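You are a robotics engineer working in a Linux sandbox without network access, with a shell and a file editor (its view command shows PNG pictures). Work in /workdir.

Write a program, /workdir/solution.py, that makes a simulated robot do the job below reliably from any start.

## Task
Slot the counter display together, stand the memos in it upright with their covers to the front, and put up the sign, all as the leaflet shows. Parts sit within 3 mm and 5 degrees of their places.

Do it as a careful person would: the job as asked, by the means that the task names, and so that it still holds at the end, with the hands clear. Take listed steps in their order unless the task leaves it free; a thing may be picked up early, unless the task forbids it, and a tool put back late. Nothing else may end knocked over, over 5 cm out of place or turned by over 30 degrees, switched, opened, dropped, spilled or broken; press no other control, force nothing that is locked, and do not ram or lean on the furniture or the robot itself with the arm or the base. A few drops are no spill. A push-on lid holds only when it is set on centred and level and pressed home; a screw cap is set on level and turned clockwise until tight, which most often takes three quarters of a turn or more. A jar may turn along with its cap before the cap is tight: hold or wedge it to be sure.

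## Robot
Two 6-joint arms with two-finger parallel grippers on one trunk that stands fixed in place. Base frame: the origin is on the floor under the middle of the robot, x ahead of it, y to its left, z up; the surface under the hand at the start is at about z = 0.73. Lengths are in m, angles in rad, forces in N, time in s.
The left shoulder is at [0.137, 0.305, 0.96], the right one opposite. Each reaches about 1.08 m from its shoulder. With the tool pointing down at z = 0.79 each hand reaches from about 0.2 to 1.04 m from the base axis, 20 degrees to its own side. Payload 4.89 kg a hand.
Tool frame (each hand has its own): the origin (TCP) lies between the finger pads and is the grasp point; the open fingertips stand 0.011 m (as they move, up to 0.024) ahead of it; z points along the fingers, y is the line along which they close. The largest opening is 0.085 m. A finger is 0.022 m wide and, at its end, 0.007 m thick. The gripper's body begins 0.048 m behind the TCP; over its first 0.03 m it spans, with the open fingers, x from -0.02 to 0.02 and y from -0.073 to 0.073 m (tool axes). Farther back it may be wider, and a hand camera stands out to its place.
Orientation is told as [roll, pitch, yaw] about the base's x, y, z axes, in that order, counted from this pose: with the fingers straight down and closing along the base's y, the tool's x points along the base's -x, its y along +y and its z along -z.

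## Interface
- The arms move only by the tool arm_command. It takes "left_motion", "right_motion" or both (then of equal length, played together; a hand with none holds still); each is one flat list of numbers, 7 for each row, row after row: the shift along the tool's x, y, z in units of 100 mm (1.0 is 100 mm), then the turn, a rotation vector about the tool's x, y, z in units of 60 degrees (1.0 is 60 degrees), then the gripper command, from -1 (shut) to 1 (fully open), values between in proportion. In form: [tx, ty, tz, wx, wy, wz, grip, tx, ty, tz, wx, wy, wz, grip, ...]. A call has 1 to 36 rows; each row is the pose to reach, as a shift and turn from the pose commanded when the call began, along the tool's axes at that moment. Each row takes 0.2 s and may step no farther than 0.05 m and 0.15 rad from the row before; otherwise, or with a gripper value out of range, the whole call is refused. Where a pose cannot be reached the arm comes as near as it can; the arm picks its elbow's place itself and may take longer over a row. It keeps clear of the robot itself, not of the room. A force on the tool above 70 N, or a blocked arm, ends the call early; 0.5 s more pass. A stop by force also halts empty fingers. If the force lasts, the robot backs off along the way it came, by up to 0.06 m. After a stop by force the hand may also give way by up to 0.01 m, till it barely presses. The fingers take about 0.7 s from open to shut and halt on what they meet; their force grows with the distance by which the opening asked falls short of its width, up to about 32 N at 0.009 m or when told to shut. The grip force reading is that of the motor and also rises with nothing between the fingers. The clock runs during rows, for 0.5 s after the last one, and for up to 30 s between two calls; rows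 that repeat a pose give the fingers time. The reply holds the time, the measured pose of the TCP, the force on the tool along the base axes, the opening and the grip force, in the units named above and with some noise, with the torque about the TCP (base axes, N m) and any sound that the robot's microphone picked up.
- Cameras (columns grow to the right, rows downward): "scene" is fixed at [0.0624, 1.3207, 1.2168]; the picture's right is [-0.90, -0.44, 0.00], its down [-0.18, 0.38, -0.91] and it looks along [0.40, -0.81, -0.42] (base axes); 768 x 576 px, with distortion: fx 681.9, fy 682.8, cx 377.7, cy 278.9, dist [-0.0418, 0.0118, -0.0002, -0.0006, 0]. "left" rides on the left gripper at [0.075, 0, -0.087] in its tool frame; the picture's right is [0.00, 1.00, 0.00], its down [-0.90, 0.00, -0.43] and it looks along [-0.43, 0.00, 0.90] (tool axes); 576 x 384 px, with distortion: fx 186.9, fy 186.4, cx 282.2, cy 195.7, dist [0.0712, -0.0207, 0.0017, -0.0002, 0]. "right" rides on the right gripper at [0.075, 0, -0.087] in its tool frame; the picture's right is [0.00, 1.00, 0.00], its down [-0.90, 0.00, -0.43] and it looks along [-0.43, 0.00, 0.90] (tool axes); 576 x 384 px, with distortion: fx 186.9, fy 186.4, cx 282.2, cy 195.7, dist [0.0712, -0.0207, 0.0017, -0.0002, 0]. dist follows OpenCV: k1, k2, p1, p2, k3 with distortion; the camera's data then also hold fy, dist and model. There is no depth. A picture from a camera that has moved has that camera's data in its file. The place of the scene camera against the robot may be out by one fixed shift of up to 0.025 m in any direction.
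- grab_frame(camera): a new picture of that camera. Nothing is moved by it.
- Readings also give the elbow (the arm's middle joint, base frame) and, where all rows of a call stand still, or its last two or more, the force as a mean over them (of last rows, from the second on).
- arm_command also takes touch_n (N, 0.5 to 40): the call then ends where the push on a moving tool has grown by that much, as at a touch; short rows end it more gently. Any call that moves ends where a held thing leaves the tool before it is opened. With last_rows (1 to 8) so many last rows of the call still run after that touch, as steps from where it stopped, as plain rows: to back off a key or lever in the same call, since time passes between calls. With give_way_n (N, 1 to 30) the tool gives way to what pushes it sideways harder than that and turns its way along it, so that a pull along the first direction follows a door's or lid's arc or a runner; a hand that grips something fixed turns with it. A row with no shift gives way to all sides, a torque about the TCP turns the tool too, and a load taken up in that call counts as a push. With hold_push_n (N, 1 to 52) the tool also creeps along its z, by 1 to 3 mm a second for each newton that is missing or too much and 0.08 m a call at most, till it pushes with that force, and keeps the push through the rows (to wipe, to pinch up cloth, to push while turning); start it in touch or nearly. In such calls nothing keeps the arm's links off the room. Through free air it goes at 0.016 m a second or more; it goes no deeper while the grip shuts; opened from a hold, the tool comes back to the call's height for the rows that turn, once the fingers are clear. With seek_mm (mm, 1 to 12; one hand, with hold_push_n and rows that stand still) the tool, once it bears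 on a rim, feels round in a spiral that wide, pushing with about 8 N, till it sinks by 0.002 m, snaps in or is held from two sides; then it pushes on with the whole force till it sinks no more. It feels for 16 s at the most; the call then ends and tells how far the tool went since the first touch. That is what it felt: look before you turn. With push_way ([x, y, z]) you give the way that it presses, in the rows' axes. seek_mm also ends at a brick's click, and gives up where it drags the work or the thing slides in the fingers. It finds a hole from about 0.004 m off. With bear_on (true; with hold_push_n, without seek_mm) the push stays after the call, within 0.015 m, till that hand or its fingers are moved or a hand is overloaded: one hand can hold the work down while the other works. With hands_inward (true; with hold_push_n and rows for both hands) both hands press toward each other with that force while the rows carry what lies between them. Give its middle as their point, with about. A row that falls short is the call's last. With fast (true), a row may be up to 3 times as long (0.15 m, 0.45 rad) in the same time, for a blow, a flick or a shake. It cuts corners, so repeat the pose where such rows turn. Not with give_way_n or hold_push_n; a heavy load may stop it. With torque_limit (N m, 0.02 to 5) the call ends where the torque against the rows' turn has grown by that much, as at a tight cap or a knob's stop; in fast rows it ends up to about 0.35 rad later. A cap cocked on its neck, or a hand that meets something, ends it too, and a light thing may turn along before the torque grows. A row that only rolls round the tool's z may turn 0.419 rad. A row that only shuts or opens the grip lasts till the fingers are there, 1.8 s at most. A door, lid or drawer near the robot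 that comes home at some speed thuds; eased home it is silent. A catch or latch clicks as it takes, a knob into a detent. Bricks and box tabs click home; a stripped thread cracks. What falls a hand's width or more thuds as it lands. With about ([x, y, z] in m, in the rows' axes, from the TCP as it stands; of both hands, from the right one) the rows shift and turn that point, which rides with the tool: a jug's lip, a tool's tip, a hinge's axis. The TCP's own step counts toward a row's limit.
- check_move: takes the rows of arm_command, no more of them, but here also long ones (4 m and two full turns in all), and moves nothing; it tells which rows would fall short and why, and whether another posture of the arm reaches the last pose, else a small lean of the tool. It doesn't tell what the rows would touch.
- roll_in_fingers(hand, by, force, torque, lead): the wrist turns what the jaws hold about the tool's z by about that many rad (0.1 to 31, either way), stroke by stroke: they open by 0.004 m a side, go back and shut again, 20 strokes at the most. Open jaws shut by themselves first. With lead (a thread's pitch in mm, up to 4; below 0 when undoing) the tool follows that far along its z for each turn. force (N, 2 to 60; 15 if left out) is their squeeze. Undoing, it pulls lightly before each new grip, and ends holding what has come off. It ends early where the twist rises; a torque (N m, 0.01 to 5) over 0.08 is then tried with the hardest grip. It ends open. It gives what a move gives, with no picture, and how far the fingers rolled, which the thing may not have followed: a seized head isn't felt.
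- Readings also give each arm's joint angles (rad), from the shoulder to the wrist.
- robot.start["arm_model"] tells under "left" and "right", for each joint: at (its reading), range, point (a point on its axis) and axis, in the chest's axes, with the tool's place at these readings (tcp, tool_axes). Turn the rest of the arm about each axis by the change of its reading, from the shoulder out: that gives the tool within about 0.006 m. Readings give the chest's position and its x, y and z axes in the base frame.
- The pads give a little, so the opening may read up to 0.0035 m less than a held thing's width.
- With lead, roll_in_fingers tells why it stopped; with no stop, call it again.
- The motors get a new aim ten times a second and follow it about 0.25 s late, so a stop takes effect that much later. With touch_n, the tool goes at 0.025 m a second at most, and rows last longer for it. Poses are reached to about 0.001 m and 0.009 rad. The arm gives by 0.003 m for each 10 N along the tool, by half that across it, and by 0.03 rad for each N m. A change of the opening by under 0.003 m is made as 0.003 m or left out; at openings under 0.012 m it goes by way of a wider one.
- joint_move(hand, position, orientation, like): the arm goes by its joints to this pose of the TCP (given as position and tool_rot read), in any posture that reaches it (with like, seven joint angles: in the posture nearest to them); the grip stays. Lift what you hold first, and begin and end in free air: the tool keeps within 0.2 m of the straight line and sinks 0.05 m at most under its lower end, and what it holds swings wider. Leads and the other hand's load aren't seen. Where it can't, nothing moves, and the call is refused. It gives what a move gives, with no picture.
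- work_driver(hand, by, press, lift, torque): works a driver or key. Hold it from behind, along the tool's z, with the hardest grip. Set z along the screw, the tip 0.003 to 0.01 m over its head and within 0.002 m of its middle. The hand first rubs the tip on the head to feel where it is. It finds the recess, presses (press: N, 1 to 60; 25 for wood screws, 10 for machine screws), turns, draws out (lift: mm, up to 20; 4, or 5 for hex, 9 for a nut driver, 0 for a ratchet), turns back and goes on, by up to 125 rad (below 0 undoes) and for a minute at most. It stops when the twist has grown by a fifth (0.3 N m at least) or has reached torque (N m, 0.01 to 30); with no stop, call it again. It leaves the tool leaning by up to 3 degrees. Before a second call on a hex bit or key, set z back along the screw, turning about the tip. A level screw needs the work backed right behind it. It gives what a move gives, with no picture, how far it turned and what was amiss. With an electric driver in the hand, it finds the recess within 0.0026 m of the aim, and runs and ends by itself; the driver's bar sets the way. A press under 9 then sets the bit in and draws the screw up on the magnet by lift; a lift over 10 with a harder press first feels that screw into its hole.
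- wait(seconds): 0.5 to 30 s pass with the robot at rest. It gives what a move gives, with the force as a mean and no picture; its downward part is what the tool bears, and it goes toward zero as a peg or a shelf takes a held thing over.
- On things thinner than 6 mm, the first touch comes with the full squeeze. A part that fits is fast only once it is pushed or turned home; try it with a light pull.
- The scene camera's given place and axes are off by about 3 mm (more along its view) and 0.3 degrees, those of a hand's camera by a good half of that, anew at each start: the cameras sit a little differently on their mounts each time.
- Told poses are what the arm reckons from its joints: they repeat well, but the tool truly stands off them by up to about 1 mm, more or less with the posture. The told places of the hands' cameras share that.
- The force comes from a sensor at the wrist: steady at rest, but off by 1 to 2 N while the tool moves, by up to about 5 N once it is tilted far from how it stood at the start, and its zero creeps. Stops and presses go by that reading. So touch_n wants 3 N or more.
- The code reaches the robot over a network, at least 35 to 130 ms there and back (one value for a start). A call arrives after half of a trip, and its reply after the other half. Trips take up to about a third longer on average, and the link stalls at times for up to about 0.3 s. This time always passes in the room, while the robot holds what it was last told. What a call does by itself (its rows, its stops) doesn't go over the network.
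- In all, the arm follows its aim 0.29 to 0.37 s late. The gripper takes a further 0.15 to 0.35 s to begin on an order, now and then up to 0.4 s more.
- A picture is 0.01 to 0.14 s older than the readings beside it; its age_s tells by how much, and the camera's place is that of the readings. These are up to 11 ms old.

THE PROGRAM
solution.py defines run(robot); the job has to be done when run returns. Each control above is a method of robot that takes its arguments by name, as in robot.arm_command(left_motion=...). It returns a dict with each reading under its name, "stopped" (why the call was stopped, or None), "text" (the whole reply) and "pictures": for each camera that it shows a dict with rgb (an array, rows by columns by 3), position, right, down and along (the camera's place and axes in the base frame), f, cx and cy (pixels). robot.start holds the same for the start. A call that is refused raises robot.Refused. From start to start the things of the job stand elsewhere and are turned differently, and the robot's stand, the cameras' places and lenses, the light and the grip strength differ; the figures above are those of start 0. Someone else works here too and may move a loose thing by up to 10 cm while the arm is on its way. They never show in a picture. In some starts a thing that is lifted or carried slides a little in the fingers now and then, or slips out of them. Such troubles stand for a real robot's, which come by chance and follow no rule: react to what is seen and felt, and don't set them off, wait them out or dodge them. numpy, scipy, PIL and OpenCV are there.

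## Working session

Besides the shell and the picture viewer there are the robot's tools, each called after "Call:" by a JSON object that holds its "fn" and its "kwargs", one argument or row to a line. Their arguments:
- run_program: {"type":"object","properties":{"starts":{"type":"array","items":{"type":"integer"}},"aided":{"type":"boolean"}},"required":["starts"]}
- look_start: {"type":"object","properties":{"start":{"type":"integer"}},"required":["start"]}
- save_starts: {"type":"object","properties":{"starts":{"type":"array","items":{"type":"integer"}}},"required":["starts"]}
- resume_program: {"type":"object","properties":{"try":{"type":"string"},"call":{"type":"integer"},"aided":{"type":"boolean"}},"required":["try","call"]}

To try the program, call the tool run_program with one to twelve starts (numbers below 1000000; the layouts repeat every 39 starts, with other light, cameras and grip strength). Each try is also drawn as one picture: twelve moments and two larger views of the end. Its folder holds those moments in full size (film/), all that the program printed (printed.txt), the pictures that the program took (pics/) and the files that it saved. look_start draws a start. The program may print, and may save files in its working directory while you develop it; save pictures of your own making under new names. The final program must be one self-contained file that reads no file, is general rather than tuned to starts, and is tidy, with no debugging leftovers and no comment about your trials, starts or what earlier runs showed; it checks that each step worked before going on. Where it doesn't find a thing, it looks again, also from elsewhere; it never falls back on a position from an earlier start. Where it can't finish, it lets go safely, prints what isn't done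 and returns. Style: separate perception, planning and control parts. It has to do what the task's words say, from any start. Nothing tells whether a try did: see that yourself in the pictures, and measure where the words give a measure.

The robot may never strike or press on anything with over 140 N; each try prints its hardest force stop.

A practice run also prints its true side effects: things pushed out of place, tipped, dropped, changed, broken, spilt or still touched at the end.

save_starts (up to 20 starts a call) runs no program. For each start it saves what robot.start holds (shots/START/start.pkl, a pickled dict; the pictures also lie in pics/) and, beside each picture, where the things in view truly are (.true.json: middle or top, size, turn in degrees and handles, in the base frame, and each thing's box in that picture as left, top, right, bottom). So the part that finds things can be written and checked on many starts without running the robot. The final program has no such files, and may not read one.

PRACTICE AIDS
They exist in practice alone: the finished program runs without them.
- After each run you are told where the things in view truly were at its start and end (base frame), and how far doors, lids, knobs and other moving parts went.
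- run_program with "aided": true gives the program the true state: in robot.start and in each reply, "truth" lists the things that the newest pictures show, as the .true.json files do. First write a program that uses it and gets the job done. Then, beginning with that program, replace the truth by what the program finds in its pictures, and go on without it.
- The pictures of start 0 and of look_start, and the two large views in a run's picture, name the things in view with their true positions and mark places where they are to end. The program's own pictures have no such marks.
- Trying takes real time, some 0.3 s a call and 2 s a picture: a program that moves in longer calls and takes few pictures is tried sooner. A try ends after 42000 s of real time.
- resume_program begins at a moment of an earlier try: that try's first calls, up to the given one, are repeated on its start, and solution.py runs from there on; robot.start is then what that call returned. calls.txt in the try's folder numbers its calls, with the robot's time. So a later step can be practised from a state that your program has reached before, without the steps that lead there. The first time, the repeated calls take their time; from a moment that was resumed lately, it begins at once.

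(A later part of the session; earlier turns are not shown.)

```bash
cd /workdir && sed -n 2130,2528p solution.py
```

```text
            hand.asked = 0
            self.travel(hand, shifted(tool, Planner.LIFT * UP))
            rig.go(hand, shifted(tool, 0.008 * UP))
            rig.lower(hand, 0.02, 4)
            rig.go(hand, shifted(hand.aim, shift), 0.004, hold_push_n=5)
            hand.aim, part.local = hand.pose, shifted(part.local, shift)
            self.lose(part)
            rig.go(hand, shifted(hand.aim, Planner.LIFT * UP), 0.012)

    def lay_down(self, hand):
        """Leave the held part on a bare spot of the table."""
        pick, spot = hand.pick(), self.planner.bare_spot(hand)
        if spot is None:
            raise Trouble("there is no room to lay the part down")
        self.travel(hand, spot)
        self.rig.lower(hand, 0.016, 4)
        self.lose(pick.part)
        self.rig.grip(hand, pick.opening)
        self.rig.go(hand, backed(hand.aim, 0.04)[0], 0.012)

    def put_back(self, hand):
        """Return the held part to its rack, or to the table if it is not held from its top."""
        if not hand.pick().from_top:
            return self.lay_down(hand)
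        part, (stand, seat, play) = hand.load, hand.load.origin
        mouth = stand.shape.boxes.corners()[:, 2].max() - seat[2, 3] + 0.004
        self.bring(hand, stand, seat, mouth)
        self.hover(hand, stand.pose @ seat @ pose((mouth + 0.006) * UP))
        for nudge in NUDGES:
            self.sight(hand, stand, clear=True)
            self.aim(hand, stand.pose @ seat @ pose(mouth * UP), self.RACK_SLACK, nudge)
            self.rig.lower(hand, mouth, 4)
            self.sight(hand, stand, clear=False)
            if (inv(stand.pose @ seat) @ part.pose)[2, 3] < mouth / 2:
                return self.let_go(hand, stand, seat, play)
            self.withdraw(hand)
        raise Trouble("the part does not go back into its rack")

    def let_go(self, hand, stand, seat, play):
        """Leave the held part in a seat of a stand, and draw the hand up."""
        part, hand.load = hand.load, None
        part.put(stand, seat, play)
        self.rig.grip(hand, HANDLING[part.shape].release * MM)
        self.rig.go(hand, self.planner.highest(hand, hand.aim, 0.04), 0.012)

    def find_load(self, views, hand):
        """Find how the part now sits in the fingers. Returns how far it has slid or turned there."""
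        part, span = hand.load, spread(10, 0, 14, 0, 8, 0)
        before, pivot = part.boxes.corners(), inv(part.local) if hand.pick().by_edges else pose(inv(part.local)[:3, 3])
        if self.scene.locate(views, part, span, pivot) < 0.58:
            slips = [pivot @ pose(turn=turn * DEG * Y) @ inv(pivot) @ pose(-drop * MM * Z)
                     for turn in (-40, -24, -10, 0, 10, 24, 40) for drop in (0, 16)]
            self.scene.locate(views, part, span, pivot, part.local @ slips)
        part.seat = part.local
        return norm(part.boxes.corners() - before, axis=1).max()

    def hand_over(self, giver, step):
        """Pass the part to the other hand, if that can then bring it to its seat. Returns whether it did."""
        meeting = self.planner.meeting(giver.pick(), step)
        if meeting is None:
            return False
        rig, (held_out, pick), part, released = self.rig, meeting, giver.load, giver.pick().opening
        self.travel(giver, held_out)
        pick.hand.asked = pick.opening
        self.travel(pick.hand, backed(part.pose @ pick.grasp, 0.05)[0])
        part.play = np.maximum(part.play, spread(1, 1, 1, 0.3, 0.7, 0.3))
        self.find_load(self.pictures(pick.hand), giver)
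        rig.go(pick.hand, backed(part.pose @ pick.grasp, 0.035)[0])
        self.close_on(pick, part.pose @ pick.grasp)
        giver.load = None
        rig.grip(giver, released)
        rig.go(giver, backed(giver.aim, 0.05)[0], 0.015)
        return True

    def sight(self, hand, stand, clear):
        """Measure the held part against a stand. Returns how far it has moved in the fingers.

        Only while it is clear of everything is a stand searched for that is not where it was.
        """
        views = self.pictures(hand)
        if clear:
            self.confirm(views, stand)
            self.watch(views)
        else:
            self.scene.track(views, stand)
        moved = self.find_load(views, hand)
        self.scene.fit(views, self.scene.group(stand) + [hand.load])
        return moved

    def setting(self, hand, step, *seats):
        setting = self.planner.setting(hand.pick(), step, seats=seats)
        if setting is None:
            raise Trouble("the part cannot be brought to its seat as it is held")
        return setting

    def bring(self, hand, stand, seat, entry):
        """Bring the held part over a seat of a stand, and look at it there with the other hand watching."""
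        part, seat = hand.load, stand.pose @ seat
        top = max(b.boxes.corners()[:, 2].max() for b in self.scene.group(stand))
        self.travel(hand, self.planner.highest(hand, seat @ inv(part.local), top + 0.025 - seat[2, 3]))
        poses = np.array([part.pose, *raised(seat, entry, 0)])
        self.post_watcher(hand, part, poses, poses @ inv(part.local))
        self.sight(hand, stand, clear=True)

    def hover(self, hand, over):
        """Bring the held part from high up to a pose just over a seat."""
        if self.rig.go(hand, over @ inv(hand.load.local), 0.01, touch_n=4):
            raise Trouble("the part met something over its seat")

    def height(self, step):
        """How high the step's part stands over its seat."""
        return (inv(self.scene.stands[BASE].pose @ step.home) @ step.part.pose)[2, 3]

    def aim(self, hand, aimed, slack, nudge):
        """Set the held part, within a slack in millimetres, at a pose over a slot or a nudge beside it."""
        part, slack = hand.load, np.array(slack) * MM
        points, aimed = part.shape.boxes.corners() * (1, 0, 0.5), aimed @ pose((*(1.5 * slack * nudge), 0))
        self.rig.settle(hand, aimed @ inv(part.local),
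                        lambda tool: (abs(carry(inv(aimed) @ tool @ part.local, points) - points)[:, :2] / slack).max())

    def slide(self, hand, step, goal):
        """Move the held part along its way in to a height, and look. Returns whether it went as it should."""
        fit, start, base = FITS[step.shape], self.height(step), self.scene.stands[BASE]
        seat = base.pose @ step.home
        planned = seat @ step.way_in(start)
        error = twist(inv(planned) @ hand.load.pose) * fit.steer * (start < step.entry)
        way = np.linspace(start, goal, int(abs(start - goal) / 0.0015) + 2)[1:]
        shares = ramp(abs(way - start), 0, min(0.004, abs(goal - start)))
        self.rig.follow(hand, [seat @ step.way_in(h) @ untwist(-share * error) @ inv(planned) @ hand.aim
                               for h, share in zip(way, shares)], touch_n=fit.push if goal < start else self.PULL)
        moved = self.sight(hand, base, clear=False)
        return moved < 0.003 and self.height(step) < start - 0.0015

    def insert(self, hand, step, early):
        """Lower the part into its seat from halt to halt. Returns whether it got far enough to be let go."""
        fit = FITS[step.shape]
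        goals = [halt * MM for halt in fit.halts if halt * MM > early + 0.004] + [early or -0.004]

        def descend():
            for goal in goals:
                while self.height(step) > max(goal + 0.003, 0.0012):
                    if not self.slide(hand, step, goal):
                        return

        descend()
        for _ in range(fit.lifts):
            if fit.engaged * MM < self.height(step) < step.entry - 0.01:
                self.slide(hand, step, self.height(step) + 0.014)
                descend()
        return self.height(step) < fit.engaged * MM

    def withdraw(self, hand):
        """Lift a hand straight up until it is clear of everything. A part that holds fast is left behind."""
        start, heights = hand.aim, np.arange(0, 0.13, 0.004)
        gaps = hand.tool().gaps_at(raised(start, *heights), self.scene.obstacles([hand.load]), 0.01)
        clear = self.planner.highest(hand, start, heights[gaps < 0.003].max(initial=0) + 0.008)
        if self.rig.go(hand, clear, 0.005, touch_n=self.PULL) and hand.load:
            self.rig.go(hand, start, 0.003, touch_n=self.PULL + 3)
            self.lose(hand.load)
            raise Trouble("the part holds fast")

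    def misfit(self, step):
        """How far each corner of the step's part is from its place, in the seat's axes."""
        corners = step.shape.boxes.corners()
        return carry(inv(step.home) @ step.part.local, corners) - corners

    def press(self, step, force, avoid):
        """Push the part down with the shut fingertips: a rail at its higher end, or across from a spot to avoid.

        Returns the hand that did it, the spot along the part, and how high the part was felt to stand there.
        """
        part, rig = step.part, self.rig
        slope = (inv(step.home) @ part.local)[2, 0]
        end = np.clip(slope / 0.012, -1, 1) if avoid is None else -np.copysign(1, avoid)
        x = {UPRIGHT: 0.019, RAIL: 0.1 * end, NAME_RAIL: 0.1 * end}.get(part.shape, 0)
        depth = np.clip(self.height(step) + slope * x, 0, 0.014)
        found = self.planner.pressing(part, x, depth)
        if found is None:
            raise Trouble("there is no room to press the part home")
        hand, tool = found
        hand.asked = 0
        (self.move if hand.duty is WORKING else self.travel)(hand, shifted(tool, 0.02 * UP))
        rig.settle(hand, shifted(tool, 0.008 * UP), lambda now: norm((now - tool)[:2, 3]) / 0.001)
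        rig.lower(hand, 0.01 + depth + force * 0.0003, force)
        spot = (inv(part.pose) @ tool)[0, 3]
        level = tool[2, 3] - self.height(step) - slope * spot
        felt = hand.pose[2, 3] - level
        if part.shape in (RAIL, NAME_RAIL) and felt > 0.006:
            # The rail may rest on a tooth beside its notch.
            across = np.copysign(1, -self.misfit(step)[:, 1].mean()) * (part.parent.pose @ step.home)[:3, 1]
            felt = rig.rub(hand, across, force) - level
        part.local = part.seat = shifted(step.home, max(felt, 0) * UP)
        rig.go(hand, self.planner.highest(hand, tool, 0.02), 0.015)
        return hand, spot, felt

    @staticmethod
    def least_share(part):
        """The share of its edges by which a part counts as seen. A memo's edges line up with its neighbours'."""
        return 0.5 if part.shape is MEMO else 0.36

    def inspect(self, views, step):
        """Find the step's part in the display, in or over its seat. Returns the share of its edges borne out."""
        part, span = step.part, FITS[step.shape].search
        share = self.scene.locate(views, part, span, pose(part.shape.boxes.corners().mean(0)),
                                  raised(step.home, 0, span[2]), step.home[2, 3])
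        part.seat = part.local
        return share

    def sits_well(self, step, height):
        """Whether the part is in its place, and less than a height over it. A snug slot holds it square."""
        error = untwist(twist(inv(step.home) @ step.part.local) * (IN_PLANE if FITS[step.shape].snug else 1))
        middle = step.shape.boxes.corners()[:, 2].max() / 2 * UP
        return (self.misfit(step)[:, 2].max() < height and norm((carry(error, middle) - middle)[:2]) < 0.003
                and norm(twist(error)[3:]) < 4 * DEG)

    def set_in(self, hand, step):
        """Put the held part in its seat."""
        base, fit = self.scene.stands[BASE], FITS[step.shape]
        step.home = self.setting(hand, step).seat
        self.bring(hand, base, step.home, step.entry)
        self.hover(hand, base.pose @ self.setting(hand, step, step.home).seat @ step.way_in(step.entry + 0.006))
        for _ in range(3):
            self.sight(hand, base, clear=True)
            early = self.setting(hand, step, step.home).early
            self.aim(hand, base.pose @ step.home @ step.way_in(step.entry + 0.004), fit.slack, next(step.nudges))
            if self.insert(hand, step, early):
                self.let_go(hand, base, inv(base.pose) @ step.part.pose, fit.play)
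                return
            self.withdraw(hand)
        raise Trouble("the part does not go in")

    def finish(self, hand, step):
        """Look at the part in the display, and press it down for as long as it stands too high.

        The more presses in a row have felt it to be down, the higher it may look in the pictures.
        """
        part, fit, down = step.part, FITS[step.shape], []
        for force in (*self.PRESSES, None):
            self.post_watcher(hand, part, part.pose[None], hand.pose[None])
            views = self.pictures(hand)
            self.scene.track(views, part.parent)
            if self.inspect(views, step) < self.least_share(part):
                self.lose(part)
                raise Trouble("the part is not to be seen in its place")
            allowed = (0.0009 if fit.snug else 0.002, 0.002, 0.0035, np.inf)[min(len(down), 3)]
            if self.sits_well(step, allowed if force else max(allowed, 0.003)):
                part.local, part.seat = step.home if fit.snug else part.local, step.home
                return
            if not force or self.height(step) > (fit.engaged + 1) * MM:
                break
            hand, spot, felt = self.press(step, force, down[-1] if down else None)
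            down = down + [spot] if abs(felt) < 0.002 else []
        step.stuck = not any(later.done for later in self.steps[self.steps.index(step):])
        raise Trouble("the part does not sit in its place")

    def shift_base(self):
        """Slide the base a little where that brings its seats within easy reach."""
        base, rig = self.scene.stands[BASE], self.rig
        self.site, move = base.pose, self.planner.base_move([step for step in self.steps if not step.done])
        if move is None:
            return
        (pick, goal), hand = move, move[0].hand
        self.approach(pick)
        self.close_on(pick, base.pose @ pick.grasp)
        try:
            rig.go(hand, shifted(hand.aim, 0.005 * UP))
            rig.go(hand, shifted(goal @ inv(base.local), 0.005 * UP), 0.008)
            rig.go(hand, goal @ inv(base.local), 0.002)
        finally:
            self.let_go(hand, None, standing(*base.pose[:2, 3], TABLE_Z, heading(base.pose)), None)
        self.confirm(self.pictures(hand), base)
        self.site = base.pose

    def lose(self, part):
        """Take note that a part has to be looked for."""
        self.lost[part] = part.pose
        self.scene.bodies.remove(part)
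        for hand in self.rig.hands:
            hand.load = None if hand.load is part else hand.load

    def find_lost(self, step, attempt):
        """Find the step's part where it has dropped to: in its rack, in the display, or loose beside them."""
        scene, part, base = self.scene, step.part, self.scene.stands[BASE]
        dropped, places = self.lost[part], [part.origin, (base, step.home, FITS[step.shape].play)]
        for stand, seat, play in sorted(places, key=lambda at: norm((at[0].pose @ at[1] - dropped)[:2, 3])):
            views = self.look_round(stand) + [self.rig.look()]
            self.confirm(views, stand)
            views += self.look_about(self.lost[part][:3, 3], attempt)
            floors = 0, stand.shape.boxes.corners()[:8, 2].max()
            loose, lying = scene.find_fallen(views, part, self.lost[part], floors), part.local
            part.put(stand, seat, play)
            seated = (self.inspect(views, step) if stand is base else
                      scene.locate(views, part, spread(10, 0, 14, 0, 8, 0), floor=seat[2, 3]))
            if loose > max(0.5, seated + 0.12):
                part.put(None, lying, self.LOOSE_PLAY)
                step.part = None
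            elif seated < (self.least_share(part) if stand is base else 0.36):
                continue
            scene.bodies.append(part)
            del self.lost[part]
            return
        raise Trouble("the part is not to be found")

    def fetch(self, step, attempt):
        """Take a part for the step."""
        kind = step.shape, step.colour
        parts = [step.part] if step.part else [b for b in self.scene.unused() if (b.shape, b.colour) == kind]
        pick, step.stuck = self.planner.fetch(step, parts) or self.planner.fetch(step, parts, tight=True), False
        if pick is None:
            step.part = next(filter(is_loose, parts), step.part)
            if step.part and is_loose(step.part):
                self.drag(step.part)
            raise Trouble("no hand can bring the part to its seat")
        step.part = pick.part
        step.picks.append(pick)
        if is_loose(pick.part):
            self.pick_up(pick)
        else:
            self.take(pick, step, attempt)

    def carry_out(self, step, attempt):
        """Go on with a step from wherever it stands."""
        if step.part in self.lost:
            self.find_lost(step, attempt)
        base = self.scene.stands[BASE]
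        placed = step.part and step.part.parent is base and not step.stuck
        if self.holder() is None and not placed:
            if norm(base.pose - self.site) > 0.025:
                self.shift_base()
            self.fetch(step, attempt)
        handovers = itertools.count()
        while self.holder() and self.planner.setting(self.holder().pick(), step) is None:
            if next(handovers) > 2 or not self.hand_over(self.holder(), step):
                self.put_back(self.holder())
                raise Trouble("the part has to be taken anew")
        hand = self.holder() or next((hand for hand in self.rig.hands if hand.duty is WORKING), self.rig.hands[0])
        if hand.load:
            self.set_in(hand, step)
        self.finish(hand, step)
        step.done = True

    def recover(self):
        """Take note of a part that has slipped out, and get the hands free of whatever they have run into."""
        for hand in self.rig.hands:
            if hand.load and hand.opening < THINNEST:
                self.lose(hand.load)
        for hand in self.rig.hands:
            if hand.duty is WORKING:
                if not hand.load and not hand.asked:
                    self.rig.grip(hand, min(hand.opening + 0.014, WIDEST))
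                self.withdraw(hand)

    def insist(self, name, action):
        """Try something until it works. Returns whether it did."""
        for attempt in range(self.TRIES):
            try:
                if attempt:
                    self.recover()
                action(attempt)
                return True
            except (Trouble, ValueError) as trouble:
                print(f"{name}: {trouble}")
        return False

    def assemble(self):
        """Work through the steps that are still open, in their order. Returns whether all were done."""
        return all(step.done or self.insist(step.name, lambda attempt: self.carry_out(step, attempt))
                   for step in self.steps)

    def review(self):
        """Look the display over, and open the steps again whose parts are no longer to be seen in it."""
        base = self.scene.stands[BASE]
        views = self.look_round(base) + [self.rig.look()]
        self.confirm(views, base)
        for step in self.steps:
            share, count = self.scene.fitter.match(views, [step.part])
            step.done = count < 30 or share > 0.85 * self.least_share(step.part)

    def clear_away(self, attempt):
        """Put back, or else lay down, what is still in a hand, and take both hands to their rests."""
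        if self.holder():
            (self.put_back if attempt < 4 else self.lay_down)(self.holder())
        for hand in self.rig.hands:
            self.park(hand)

    def do(self):
        """The whole job. Prints what is left undone."""
        self.get_up()
        if self.insist("survey", self.survey):
            self.insist("base", lambda attempt: self.shift_base())
            if self.assemble() and self.insist("last look", lambda attempt: self.review()):
                self.assemble()
        self.insist("clearing away", self.clear_away)
        left = [step.name for step in self.steps if not step.done]
        print("Not done: " + ", ".join(left) if left else "The display is complete.")


def run(robot):
    Job(robot).do()
```

```bash
cd /workdir && cp solution.py final_v12.py && md5sum solution.py
```

```text
470da55a05b6bc055a1511af1a33d169  solution.py
```

Call:
{"fn": "run_program", "kwargs": {
  "starts": [387,388,389,390,391,392,393,394,395,396,397,398]
}}

```text
start 387: the program ran to its end; ended at 1227 s after 765 calls; force stops 0; side effects: none; picture: runs/030_start387/film.png
truly, at the start (base frame, m): display base middle [0.778, -0.071, 0.766], turned -161.0 degrees; slotted upright middle [0.715, 0.108, 0.789], turned -143.0 degrees; slotted upright middle [0.683, 0.084, 0.789], turned -143.0 degrees; slotted upright middle [0.651, 0.059, 0.789], turned -143.0 degrees; slotted upright middle [0.619, 0.035, 0.789], turned -143.0 degrees; name rail middle [1.008, 0.091, 0.756], turned -16.0 degrees; slotted rail middle [1.018, 0.126, 0.756], turned -16.0 degrees; slotted rail middle [1.028, 0.16, 0.756], turned -16.0 degrees; slotted rail middle [1.038, 0.195, 0.756], turned -16.0 degrees; pocket memo middle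 [0.56, -0.198, 0.799], turned -128.0 degrees; pocket memo middle [0.493, -0.307, 0.799], turned -138.0 degrees; pocket memo middle [0.494, -0.147, 0.799], turned -128.0 degrees; pocket memo middle [0.55, -0.369, 0.799], turned -138.0 degrees; pocket memo middle [0.46, -0.121, 0.799], turned -128.0 degrees; pocket memo middle [0.593, -0.224, 0.799], turned -128.0 degrees; pocket memo middle [0.521, -0.338, 0.799], turned -138.0 degrees
truly, at the end (base frame, m): display base middle [0.778, -0.071, 0.766], turned -161.0 degrees; slotted upright middle [0.903, -0.028, 0.787], turned -161.0 degrees; slotted upright middle [0.736, -0.085, 0.787], turned -161.0 degrees; slotted upright middle [0.653, -0.114, 0.787], turned -161.0 degrees; slotted upright middle [0.819, -0.057, 0.787], turned -161.0 degrees; name rail middle [0.769, -0.044, 0.762], turned -161.0 degrees; slotted rail middle [0.787, -0.098, 0.822], turned 19.0 degrees; slotted rail middle [0.781, -0.08, 0.822], turned 19.0 degrees; slotted rail middle [0.775, -0.062, 0.792], turned 19.0 degrees; pocket memo middle [0.855, -0.025, 0.805], turned -161.0 degrees; pocket memo middle [0.776, -0.071, 0.835], turned -161.0 degrees; pocket memo middle [0.694, -0.1, 0.835], turned -161.0 degrees; pocket memo middle [0.867, -0.061, 0.865], turned -161.0 degrees; pocket memo middle [0.771, -0.053, 0.805], turned -162.0 degrees; pocket memo middle [0.688, -0.083, 0.805], turned -161.0 degrees; pocket memo middle [0.86, -0.043, 0.835], turned -161.0 degrees
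The display is complete.

start 388: the program ran to its end; ended at 1422 s after 866 calls; force stops 0; side effects: none; picture: runs/030_start388/film.png
truly, at the start (base frame, m): display base middle [0.783, 0.11, 0.766], turned 57.0 degrees; slotted upright middle [0.777, 0.305, 0.789], turned -145.0 degrees; slotted upright middle [0.744, 0.282, 0.789], turned -145.0 degrees; slotted upright middle [0.711, 0.259, 0.789], turned -145.0 degrees; slotted upright middle [0.678, 0.236, 0.789], turned -145.0 degrees; name rail middle [0.944, 0.314, 0.756], turned -57.0 degrees; slotted rail middle [0.974, 0.334, 0.756], turned -57.0 degrees; slotted rail middle [1.005, 0.354, 0.756], turned -57.0 degrees; slotted rail middle [1.035, 0.374, 0.756], turned -57.0 degrees; pocket memo middle [0.608, -0.045, 0.799], turned -136.0 degrees; pocket memo middle [0.381, -0.075, 0.799], turned -114.0 degrees; pocket memo middle [0.55, 0.015, 0.799], turned -136.0 degrees; pocket memo middle [0.458, -0.109, 0.799], turned -114.0 degrees; pocket memo middle [0.521, 0.046, 0.799], turned -136.0 degrees; pocket memo middle [0.637, -0.076, 0.799], turned -136.0 degrees; pocket memo middle [0.419, -0.092, 0.799], turned -114.0 degrees
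truly, at the end (base frame, m): display base middle [0.783, 0.11, 0.766], turned 57.0 degrees; slotted upright middle [0.712, -0.002, 0.787], turned 57.0 degrees; slotted upright middle [0.806, 0.147, 0.787], turned 57.0 degrees; slotted upright middle [0.854, 0.221, 0.787], turned 57.0 degrees; slotted upright middle [0.759, 0.072, 0.787], turned 58.0 degrees; name rail middle [0.807, 0.094, 0.762], turned 57.0 degrees; slotted rail middle [0.791, 0.104, 0.792], turned 57.0 degrees; slotted rail middle [0.774, 0.115, 0.822], turned 57.0 degrees; slotted rail middle [0.759, 0.125, 0.822], turned 57.0 degrees; pocket memo middle [0.752, 0.024, 0.805], turned 57.0 degrees; pocket memo middle [0.767, 0.119, 0.865], turned 57.0 degrees; pocket memo middle [0.83, 0.184, 0.835], turned 58.0 degrees; pocket memo middle [0.735, 0.034, 0.835], turned 57.0 degrees; pocket memo middle [0.797, 0.101, 0.805], turned 57.0 degrees; pocket memo middle [0.847, 0.174, 0.805], turned 57.0 degrees; pocket memo middle [0.72, 0.044, 0.865], turned 58.0 degrees
orange memo of row 3: the part does not go in
The display is complete.

start 389: the program ran to its end; ended at 1216 s after 791 calls; force stops 0; side effects: none; picture: runs/030_start389/film.png
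truly, at the start (base frame, m): display base middle [0.564, 0.436, 0.766], turned -110.0 degrees; slotted upright middle [0.385, 0.508, 0.789], turned -87.0 degrees; slotted upright middle [0.387, 0.468, 0.789], turned -87.0 degrees; slotted upright middle [0.389, 0.428, 0.789], turned -87.0 degrees; slotted upright middle [0.391, 0.388, 0.789], turned -87.0 degrees; name rail middle [0.567, 0.692, 0.756], turned 5.0 degrees; slotted rail middle [0.563, 0.728, 0.756], turned 5.0 degrees; slotted rail middle [0.56, 0.764, 0.756], turned 5.0 degrees; slotted rail middle [0.557, 0.799, 0.756], turned 5.0 degrees; pocket memo middle [0.527, 0.184, 0.799], turned -80.0 degrees; pocket memo middle [0.43, 0.064, 0.799], turned -122.0 degrees; pocket memo middle [0.444, 0.17, 0.799], turned -80.0 degrees; pocket memo middle [0.501, 0.019, 0.799], turned -122.0 degrees; pocket memo middle [0.402, 0.163, 0.799], turned -80.0 degrees; pocket memo middle [0.568, 0.191, 0.799], turned -80.0 degrees; pocket memo middle [0.466, 0.042, 0.799], turned -122.0 degrees
truly, at the end (base frame, m): display base middle [0.564, 0.436, 0.766], turned -110.0 degrees; slotted upright middle [0.609, 0.56, 0.787], turned -110.0 degrees; slotted upright middle [0.549, 0.395, 0.787], turned -111.0 degrees; slotted upright middle [0.518, 0.312, 0.787], turned -110.0 degrees; slotted upright middle [0.579, 0.477, 0.787], turned -110.0 degrees; name rail middle [0.537, 0.446, 0.762], turned -110.0 degrees; slotted rail middle [0.573, 0.432, 0.822], turned -110.0 degrees; slotted rail middle [0.59, 0.426, 0.822], turned -110.0 degrees; slotted rail middle [0.555, 0.439, 0.792], turned -110.0 degrees; pocket memo middle [0.578, 0.524, 0.805], turned -110.0 degrees; pocket memo middle [0.565, 0.436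, 0.835], turned -111.0 degrees; pocket memo middle [0.534, 0.353, 0.835], turned -111.0 degrees; pocket memo middle [0.611, 0.512, 0.865], turned -111.0 degrees; pocket memo middle [0.547, 0.442, 0.805], turned -111.0 degrees; pocket memo middle [0.517, 0.36, 0.805], turned -110.0 degrees; pocket memo middle [0.594, 0.519, 0.835], turned -111.0 degrees
The display is complete.

start 390: the program ran to its end; ended at 1374 s after 793 calls; force stops 0; side effects: none; picture: runs/030_start390/film.png
truly, at the start (base frame, m): display base middle [0.534, 0.547, 0.766], turned 69.0 degrees; slotted upright middle [0.337, 0.634, 0.789], turned -92.0 degrees; slotted upright middle [0.336, 0.595, 0.789], turned -92.0 degrees; slotted upright middle [0.334, 0.555, 0.789], turned -92.0 degrees; slotted upright middle [0.332, 0.515, 0.789], turned -92.0 degrees; name rail middle [0.496, 0.813, 0.756], turned -18.0 degrees; slotted rail middle [0.507, 0.847, 0.756], turned -18.0 degrees; slotted rail middle [0.518, 0.881, 0.756], turned -18.0 degrees; slotted rail middle [0.529, 0.916, 0.756], turned -18.0 degrees; pocket memo middle [0.476, 0.274, 0.799], turned -99.0 degrees; pocket memo middle [0.352, 0.132, 0.799], turned -72.0 degrees; pocket memo middle [0.393, 0.287, 0.799], turned -99.0 degrees; pocket memo middle [0.432, 0.157, 0.799], turned -72.0 degrees; pocket memo middle [0.352, 0.293, 0.799], turned -99.0 degrees; pocket memo middle [0.518, 0.267, 0.799], turned -99.0 degrees; pocket memo middle [0.392, 0.144, 0.799], turned -72.0 degrees
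truly, at the end (base frame, m): display base middle [0.534, 0.547, 0.766], turned 69.0 degrees; slotted upright middle [0.488, 0.424, 0.787], turned 70.0 degrees; slotted upright middle [0.519, 0.506, 0.787], turned 69.0 degrees; slotted upright middle [0.58, 0.671, 0.787], turned 69.0 degrees; slotted upright middle [0.549, 0.588, 0.787], turned 69.0 degrees; name rail middle [0.561, 0.537, 0.762], turned 69.0 degrees; slotted rail middle [0.525, 0.551, 0.822], turned 69.0 degrees; slotted rail middle [0.507, 0.558, 0.822], turned 69.0 degrees; slotted rail middle [0.543, 0.544, 0.792], turned 69.0 degrees; pocket memo middle [0.534, 0.546, 0.835], turned 69.0 degrees; pocket memo middle [0.566, 0.628, 0.835], turned 70.0 degrees; pocket memo middle [0.486, 0.471, 0.865], turned 69.0 degrees; pocket memo middle [0.583, 0.623, 0.805], turned 70.0 degrees; pocket memo middle [0.517, 0.553, 0.865], turned 69.0 degrees; pocket memo middle [0.547, 0.636, 0.865], turned 69.0 degrees; flag sign middle [0.598, 0.716, 0.805], turned 69.0 degrees
The display is complete.

start 391: the program ran to its end; ended at 1381 s after 799 calls; force stops 0; side effects: none; picture: runs/030_start391/film.png
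truly, at the start (base frame, m): display base middle [0.832, -0.041, 0.766], turned 53.0 degrees; slotted upright middle [0.777, 0.08, 0.789], turned -153.0 degrees; slotted upright middle [0.741, 0.062, 0.789], turned -153.0 degrees; slotted upright middle [0.706, 0.043, 0.789], turned -153.0 degrees; slotted upright middle [0.67, 0.025, 0.789], turned -153.0 degrees; name rail middle [0.926, 0.203, 0.756], turned -50.0 degrees; slotted rail middle [0.954, 0.226, 0.756], turned -50.0 degrees; slotted rail middle [0.981, 0.249, 0.756], turned -50.0 degrees; slotted rail middle [1.009, 0.272, 0.756], turned -50.0 degrees; pocket memo middle [0.593, -0.22, 0.799], turned -136.0 degrees; pocket memo middle [0.479, -0.313, 0.799], turned -110.0 degrees; pocket memo middle [0.534, -0.16, 0.799], turned -136.0 degrees; pocket memo middle [0.558, -0.343, 0.799], turned -110.0 degrees; pocket memo middle [0.505, -0.13, 0.799], turned -136.0 degrees; pocket memo middle [0.623, -0.25, 0.799], turned -136.0 degrees; pocket memo middle [0.518, -0.328, 0.799], turned -110.0 degrees
truly, at the end (base frame, m): display base middle [0.794, -0.061, 0.766], turned 53.0 degrees; slotted upright middle [0.715, -0.167, 0.787], turned 53.0 degrees; slotted upright middle [0.821, -0.026, 0.787], turned 52.0 degrees; slotted upright middle [0.874, 0.044, 0.787], turned 53.0 degrees; slotted upright middle [0.768, -0.096, 0.787], turned 53.0 degrees; name rail middle [0.817, -0.079, 0.762], turned 53.0 degrees; slotted rail middle [0.802, -0.067, 0.792], turned 53.0 degrees; slotted rail middle [0.786, -0.055, 0.822], turned 53.0 degrees; slotted rail middle [0.771, -0.044, 0.822], turned 53.0 degrees; pocket memo middle [0.756, -0.142, 0.805], turned 53.0 degrees; pocket memo middle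 [0.846, 0.009, 0.835], turned 53.0 degrees; pocket memo middle [0.725, -0.121, 0.865], turned 53.0 degrees; pocket memo middle [0.809, -0.074, 0.805], turned 53.0 degrees; pocket memo middle [0.862, -0.002, 0.805], turned 53.0 degrees; pocket memo middle [0.741, -0.132, 0.835], turned 53.0 degrees; pocket memo middle [0.78, -0.049, 0.865], turned 53.0 degrees
The display is complete.

start 392: the program ran to its end; ended at 1281 s after 842 calls; force stops 0; side effects: none; picture: runs/030_start392/film.png
truly, at the start (base frame, m): display base middle [0.488, 0.553, 0.766], turned -78.0 degrees; slotted upright middle [0.331, 0.611, 0.789], turned -81.0 degrees; slotted upright middle [0.337, 0.571, 0.789], turned -81.0 degrees; slotted upright middle [0.343, 0.532, 0.789], turned -81.0 degrees; slotted upright middle [0.349, 0.492, 0.789], turned -81.0 degrees; name rail middle [0.513, 0.817, 0.756], turned 24.0 degrees; slotted rail middle [0.498, 0.85, 0.756], turned 24.0 degrees; slotted rail middle [0.483, 0.883, 0.756], turned 24.0 degrees; slotted rail middle [0.468, 0.916, 0.756], turned 24.0 degrees; pocket memo middle [0.56, 0.312, 0.799], turned -96.0 degrees; pocket memo middle [0.452, 0.075, 0.799], turned -63.0 degrees; pocket memo middle [0.476, 0.321, 0.799], turned -96.0 degrees; pocket memo middle [0.527, 0.113, 0.799], turned -63.0 degrees; pocket memo middle [0.434, 0.326, 0.799], turned -96.0 degrees; pocket memo middle [0.601, 0.308, 0.799], turned -96.0 degrees; pocket memo middle [0.49, 0.094, 0.799], turned -63.0 degrees
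truly, at the end (base frame, m): display base middle [0.489, 0.553, 0.766], turned -78.0 degrees; slotted upright middle [0.461, 0.682, 0.787], turned -78.0 degrees; slotted upright middle [0.498, 0.51, 0.787], turned -78.0 degrees; slotted upright middle [0.516, 0.424, 0.787], turned -78.0 degrees; slotted upright middle [0.479, 0.596, 0.787], turned -78.0 degrees; name rail middle [0.461, 0.547, 0.762], turned -78.0 degrees; slotted rail middle [0.498, 0.554, 0.822], turned -78.0 degrees; slotted rail middle [0.516, 0.558, 0.822], turned -78.0 degrees; slotted rail middle [0.479, 0.551, 0.792], turned -78.0 degrees; pocket memo middle [0.451, 0.636, 0.805], turned -77.0 degrees; pocket memo middle [0.488, 0.553, 0.835], turned -78.0 degrees; pocket memo middle [0.506, 0.467, 0.835], turned -77.0 degrees; pocket memo middle [0.489, 0.643, 0.865], turned -77.0 degrees; pocket memo middle [0.47, 0.55, 0.805], turned -77.0 degrees; pocket memo middle [0.489, 0.463, 0.805], turned -78.0 degrees; pocket memo middle [0.47, 0.639, 0.835], turned -77.0 degrees
The display is complete.

start 393: the program ran to its end; ended at 1293 s after 814 calls; force stops 0; side effects: none; picture: runs/030_start393/film.png
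truly, at the start (base frame, m): display base middle [0.774, 0.092, 0.766], turned -152.0 degrees; slotted upright middle [0.725, 0.265, 0.789], turned -142.0 degrees; slotted upright middle [0.693, 0.24, 0.789], turned -142.0 degrees; slotted upright middle [0.662, 0.215, 0.789], turned -142.0 degrees; slotted upright middle [0.631, 0.19, 0.789], turned -142.0 degrees; name rail middle [1.047, 0.223, 0.756], turned -25.0 degrees; slotted rail middle [1.062, 0.256, 0.756], turned -25.0 degrees; slotted rail middle [1.077, 0.288, 0.756], turned -25.0 degrees; slotted rail middle [1.092, 0.321, 0.756], turned -25.0 degrees; pocket memo middle [0.6, -0.059, 0.799], turned -132.0 degrees; pocket memo middle [0.402, -0.044, 0.799], turned -135.0 degrees; pocket memo middle [0.537, -0.003, 0.799], turned -132.0 degrees; pocket memo middle [0.461, -0.104, 0.799], turned -135.0 degrees; pocket memo middle [0.506, 0.025, 0.799], turned -132.0 degrees; pocket memo middle [0.631, -0.087, 0.799], turned -132.0 degrees; pocket memo middle [0.431, -0.074, 0.799], turned -135.0 degrees
truly, at the end (base frame, m): display base middle [0.774, 0.092, 0.766], turned -152.0 degrees; slotted upright middle [0.891, 0.154, 0.787], turned -152.0 degrees; slotted upright middle [0.735, 0.071, 0.787], turned -151.0 degrees; slotted upright middle [0.658, 0.03, 0.787], turned -152.0 degrees; slotted upright middle [0.813, 0.112, 0.787], turned -152.0 degrees; name rail middle [0.761, 0.117, 0.762], turned -152.0 degrees; slotted rail middle [0.77, 0.1, 0.792], turned 28.0 degrees; slotted rail middle [0.788, 0.066, 0.822], turned 28.0 degrees; slotted rail middle [0.779, 0.083, 0.822], turned 28.0 degrees; pocket memo middle [0.843, 0.15, 0.805], turned -152.0 degrees; pocket memo middle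 [0.773, 0.093, 0.835], turned -152.0 degrees; pocket memo middle [0.696, 0.05, 0.835], turned -152.0 degrees; pocket memo middle [0.861, 0.117, 0.865], turned -152.0 degrees; pocket memo middle [0.765, 0.109, 0.805], turned -152.0 degrees; pocket memo middle [0.687, 0.067, 0.805], turned -152.0 degrees; pocket memo middle [0.852, 0.133, 0.835], turned -152.0 degrees
orange memo of row 2: the memo has left the fingers
The display is complete.

start 394: the program ran to its end; ended at 1587 s after 901 calls; force stops 0; side effects: none; picture: runs/030_start394/film.png
truly, at the start (base frame, m): display base middle [0.563, 0.521, 0.766], turned 93.0 degrees; slotted upright middle [0.339, 0.683, 0.789], turned -72.0 degrees; slotted upright middle [0.352, 0.645, 0.789], turned -72.0 degrees; slotted upright middle [0.364, 0.607, 0.789], turned -72.0 degrees; slotted upright middle [0.376, 0.568, 0.789], turned -72.0 degrees; name rail middle [0.441, 0.783, 0.756], turned -4.0 degrees; slotted rail middle [0.443, 0.819, 0.756], turned -4.0 degrees; slotted rail middle [0.446, 0.855, 0.756], turned -4.0 degrees; slotted rail middle [0.449, 0.891, 0.756], turned -4.0 degrees; pocket memo middle [0.464, 0.281, 0.799], turned -85.0 degrees; pocket memo middle [0.325, 0.146, 0.799], turned -88.0 degrees; pocket memo middle [0.38, 0.274, 0.799], turned -85.0 degrees; pocket memo middle [0.409, 0.149, 0.799], turned -88.0 degrees; pocket memo middle [0.338, 0.27, 0.799], turned -85.0 degrees; pocket memo middle [0.506, 0.285, 0.799], turned -85.0 degrees; pocket memo middle [0.367, 0.147, 0.799], turned -88.0 degrees
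truly, at the end (base frame, m): display base middle [0.561, 0.521, 0.766], turned 93.0 degrees; slotted upright middle [0.567, 0.389, 0.787], turned 93.0 degrees; slotted upright middle [0.559, 0.565, 0.787], turned 92.0 degrees; slotted upright middle [0.554, 0.653, 0.787], turned 92.0 degrees; slotted upright middle [0.563, 0.477, 0.787], turned 93.0 degrees; name rail middle [0.589, 0.522, 0.762], turned 93.0 degrees; slotted rail middle [0.551, 0.52, 0.822], turned 93.0 degrees; slotted rail middle [0.532, 0.52, 0.822], turned 93.0 degrees; slotted rail middle [0.57, 0.521, 0.792], turned 93.0 degrees; pocket memo middle [0.583, 0.434, 0.805], turned 93.0 degrees; pocket memo middle [0.555, 0.608, 0.835], turned 93.0 degrees; pocket memo middle [0.548, 0.432, 0.865], turned 93.0 degrees; pocket memo middle [0.575, 0.609, 0.805], turned 93.0 degrees; pocket memo middle [0.565, 0.432, 0.835], turned 93.0 degrees; pocket memo middle [0.541, 0.521, 0.865], turned 93.0 degrees; pocket memo middle [0.537, 0.608, 0.865], turned 93.0 degrees
upright 1: the upright has left the fingers
upright 1: the short memo rack was hard to see
upright 1: the short memo rack was hard to see
upright 2: the short memo rack was hard to see
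teal memo of row 3: the long memo rack was hard to see
The display is complete.

start 395: the program ran to its end; ended at 1407 s after 796 calls; force stops 0; side effects: none; picture: runs/030_start395/film.png
truly, at the start (base frame, m): display base middle [0.764, 0.044, 0.766], turned 53.0 degrees; slotted upright middle [0.699, 0.243, 0.789], turned -133.0 degrees; slotted upright middle [0.672, 0.214, 0.789], turned -133.0 degrees; slotted upright middle [0.645, 0.184, 0.789], turned -133.0 degrees; slotted upright middle [0.618, 0.155, 0.789], turned -133.0 degrees; name rail middle [0.935, 0.285, 0.756], turned -59.0 degrees; slotted rail middle [0.966, 0.303, 0.756], turned -59.0 degrees; slotted rail middle [0.997, 0.322, 0.756], turned -59.0 degrees; slotted rail middle [1.028, 0.34, 0.756], turned -59.0 degrees; pocket memo middle [0.521, -0.077, 0.799], turned -139.0 degrees; pocket memo middle [0.438, -0.161, 0.799], turned -133.0 degrees; pocket memo middle [0.466, -0.014, 0.799], turned -139.0 degrees; pocket memo middle [0.5, -0.219, 0.799], turned -133.0 degrees; pocket memo middle [0.438, 0.018, 0.799], turned -139.0 degrees; pocket memo middle [0.549, -0.108, 0.799], turned -139.0 degrees; pocket memo middle [0.469, -0.19, 0.799], turned -133.0 degrees
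truly, at the end (base frame, m): display base middle [0.764, 0.044, 0.766], turned 53.0 degrees; slotted upright middle [0.685, -0.061, 0.787], turned 53.0 degrees; slotted upright middle [0.79, 0.08, 0.787], turned 53.0 degrees; slotted upright middle [0.843, 0.15, 0.787], turned 53.0 degrees; slotted upright middle [0.737, 0.009, 0.787], turned 53.0 degrees; name rail middle [0.786, 0.027, 0.762], turned 53.0 degrees; slotted rail middle [0.771, 0.039, 0.792], turned 53.0 degrees; slotted rail middle [0.756, 0.05, 0.822], turned 53.0 degrees; slotted rail middle [0.741, 0.061, 0.822], turned 53.0 degrees; pocket memo middle [0.726, -0.038, 0.805], turned 53.0 degrees; pocket memo middle [0.764, 0.044, 0.835], turned 53.0 degrees; pocket memo middle [0.817, 0.115, 0.835], turned 54.0 degrees; pocket memo middle [0.696, -0.016, 0.865], turned 54.0 degrees; pocket memo middle [0.779, 0.034, 0.805], turned 54.0 degrees; pocket memo middle [0.832, 0.104, 0.805], turned 53.0 degrees; pocket memo middle [0.711, -0.027, 0.835], turned 53.0 degrees
The display is complete.

start 396: the program ran to its end; ended at 1323 s after 800 calls; force stops 0; side effects: none; picture: runs/030_start396/film.png
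truly, at the start (base frame, m): display base middle [0.856, 0.183, 0.766], turned -47.0 degrees; slotted upright middle [0.723, 0.174, 0.789], turned -127.0 degrees; slotted upright middle [0.699, 0.142, 0.789], turned -127.0 degrees; slotted upright middle [0.675, 0.11, 0.789], turned -127.0 degrees; slotted upright middle [0.651, 0.078, 0.789], turned -127.0 degrees; name rail middle [1.0, 0.234, 0.756], turned -38.0 degrees; slotted rail middle [1.022, 0.262, 0.756], turned -38.0 degrees; slotted rail middle [1.045, 0.29, 0.756], turned -38.0 degrees; slotted rail middle [1.067, 0.318, 0.756], turned -38.0 degrees; pocket memo middle [0.735, -0.107, 0.799], turned -99.0 degrees; pocket memo middle [0.41, -0.214, 0.799], turned -113.0 degrees; pocket memo middle [0.652, -0.095, 0.799], turned -99.0 degrees; pocket memo middle [0.487, -0.247, 0.799], turned -113.0 degrees; pocket memo middle [0.611, -0.089, 0.799], turned -99.0 degrees; pocket memo middle [0.777, -0.114, 0.799], turned -99.0 degrees; pocket memo middle [0.448, -0.23, 0.799], turned -113.0 degrees
truly, at the end (base frame, m): display base middle [0.831, 0.156, 0.766], turned -72.0 degrees; slotted upright middle [0.79, 0.281, 0.787], turned -72.0 degrees; slotted upright middle [0.845, 0.114, 0.787], turned -72.0 degrees; slotted upright middle [0.872, 0.03, 0.787], turned -72.0 degrees; slotted upright middle [0.817, 0.198, 0.787], turned -72.0 degrees; name rail middle [0.804, 0.147, 0.762], turned -72.0 degrees; slotted rail middle [0.822, 0.153, 0.792], turned -72.0 degrees; slotted rail middle [0.84, 0.158, 0.822], turned -72.0 degrees; slotted rail middle [0.858, 0.164, 0.822], turned -72.0 degrees; pocket memo middle [0.787, 0.233, 0.805], turned -73.0 degrees; pocket memo middle [0.831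, 0.155, 0.835], turned -72.0 degrees; pocket memo middle [0.841, 0.066, 0.805], turned -71.0 degrees; pocket memo middle [0.822, 0.246, 0.865], turned -72.0 degrees; pocket memo middle [0.813, 0.15, 0.805], turned -72.0 degrees; pocket memo middle [0.858, 0.072, 0.835], turned -71.0 degrees; pocket memo middle [0.803, 0.238, 0.835], turned -72.0 degrees
The display is complete.

start 397: the program ran to its end; ended at 707 s after 415 calls; force stops 0; side effects: none; picture: runs/030_start397/film.png
truly, at the start (base frame, m): display base middle [0.827, -0.062, 0.766], turned -134.0 degrees; slotted upright middle [0.786, 0.094, 0.789], turned -159.0 degrees; slotted upright middle [0.749, 0.08, 0.789], turned -159.0 degrees; slotted upright middle [0.711, 0.065, 0.789], turned -159.0 degrees; slotted upright middle [0.674, 0.051, 0.789], turned -159.0 degrees; name rail middle [0.979, 0.16, 0.756], turned -68.0 degrees; slotted rail middle [1.013, 0.173, 0.756], turned -68.0 degrees; slotted rail middle [1.046, 0.186, 0.756], turned -68.0 degrees; slotted rail middle [1.079, 0.2, 0.756], turned -68.0 degrees; pocket memo middle [0.587, -0.175, 0.799], turned -123.0 degrees; pocket memo middle [0.386, -0.242, 0.799], turned -128.0 degrees; pocket memo middle [0.517, -0.129, 0.799], turned -123.0 degrees; pocket memo middle [0.452, -0.295, 0.799], turned -128.0 degrees; pocket memo middle [0.482, -0.106, 0.799], turned -123.0 degrees; pocket memo middle [0.622, -0.198, 0.799], turned -123.0 degrees; pocket memo middle [0.419, -0.269, 0.799], turned -128.0 degrees
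truly, at the end (base frame, m): display base middle [0.827, -0.062, 0.766], turned -134.0 degrees; slotted upright middle [0.919, 0.032, 0.787], turned -134.0 degrees; slotted upright middle [0.858, -0.031, 0.787], turned -135.0 degrees; slotted upright middle [0.735, -0.156, 0.787], turned -134.0 degrees; slotted upright middle [0.796, -0.094, 0.787], turned -134.0 degrees; name rail middle [0.807, -0.042, 0.763], turned -134.0 degrees; slotted rail middle [0.82, -0.055, 0.792], turned 46.0 degrees; slotted rail middle [0.834, -0.069, 0.822], turned 46.0 degrees; slotted rail middle [1.08, 0.201, 0.756], turned -68.0 degrees; pocket memo middle [0.587, -0.175, 0.799], turned -123.0 degrees; pocket memo middle [0.386, -0.242, 0.799], turned -128.0 degrees; pocket memo middle [0.517, -0.129, 0.799], turned -123.0 degrees; pocket memo middle [0.452, -0.295, 0.799], turned -128.0 degrees; pocket memo middle [0.482, -0.106, 0.799], turned -123.0 degrees; pocket memo middle [0.622, -0.198, 0.799], turned -123.0 degrees; pocket memo middle [0.419, -0.269, 0.799], turned -128.0 degrees
upright 3: the fingers met something
rail 3: there is no free way for the arm
rail 3: there is no free way for the arm
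rail 3: there is no free way for the arm
rail 3: there is no free way for the arm
rail 3: there is no free way for the arm
rail 3: there is no free way for the arm
rail 3: there is no free way for the arm
rail 3: there is no free way for the arm
rail 3: there is no free way for the arm
rail 3: there is no free way for the arm
Not done: rail 3, orange memo of row 1, teal memo of row 1, purple memo of row 1, orange memo of row 2, teal memo of row 2, purple memo of row 2, orange memo of row 3, teal memo of row 3, purple memo of row 3, sign

start 398: the program ran to its end; ended at 1252 s after 803 calls; force stops 0; side effects: none; picture: runs/030_start398/film.png
truly, at the start (base frame, m): display base middle [0.637, 0.43, 0.766], turned -91.0 degrees; slotted upright middle [0.465, 0.511, 0.789], turned -81.0 degrees; slotted upright middle [0.472, 0.471, 0.789], turned -81.0 degrees; slotted upright middle [0.478, 0.432, 0.789], turned -81.0 degrees; slotted upright middle [0.485, 0.392, 0.789], turned -81.0 degrees; name rail middle [0.532, 0.676, 0.756], turned 8.0 degrees; slotted rail middle [0.527, 0.712, 0.756], turned 8.0 degrees; slotted rail middle [0.522, 0.748, 0.756], turned 8.0 degrees; slotted rail middle [0.518, 0.783, 0.756], turned 8.0 degrees; pocket memo middle [0.6, 0.203, 0.799], turned -94.0 degrees; pocket memo middle [0.517, 0.047, 0.799], turned -75.0 degrees; pocket memo middle [0.516, 0.209, 0.799], turned -94.0 degrees; pocket memo middle [0.599, 0.068, 0.799], turned -75.0 degrees; pocket memo middle [0.474, 0.211, 0.799], turned -94.0 degrees; pocket memo middle [0.642, 0.201, 0.799], turned -94.0 degrees; pocket memo middle [0.558, 0.058, 0.799], turned -75.0 degrees
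truly, at the end (base frame, m): display base middle [0.637, 0.43, 0.766], turned -91.0 degrees; slotted upright middle [0.639, 0.561, 0.787], turned -91.0 degrees; slotted upright middle [0.636, 0.386, 0.787], turned -91.0 degrees; slotted upright middle [0.635, 0.298, 0.787], turned -91.0 degrees; slotted upright middle [0.637, 0.474, 0.787], turned -91.0 degrees; name rail middle [0.608, 0.43, 0.762], turned -91.0 degrees; slotted rail middle [0.646, 0.429, 0.822], turned -91.0 degrees; slotted rail middle [0.665, 0.429, 0.822], turned -91.0 degrees; slotted rail middle [0.627, 0.43, 0.792], turned -91.0 degrees; pocket memo middle [0.62, 0.517, 0.805], turned -91.0 degrees; pocket memo middle [0.636, 0.429, 0.835], turned -91.0 degrees; pocket memo middle [0.635, 0.341, 0.835], turned -91.0 degrees; pocket memo middle [0.657, 0.517, 0.865], turned -91.0 degrees; pocket memo middle [0.618, 0.429, 0.805], turned -91.0 degrees; pocket memo middle [0.615, 0.342, 0.805], turned -90.0 degrees; pocket memo middle [0.639, 0.517, 0.835], turned -91.0 degrees
The display is complete.
```

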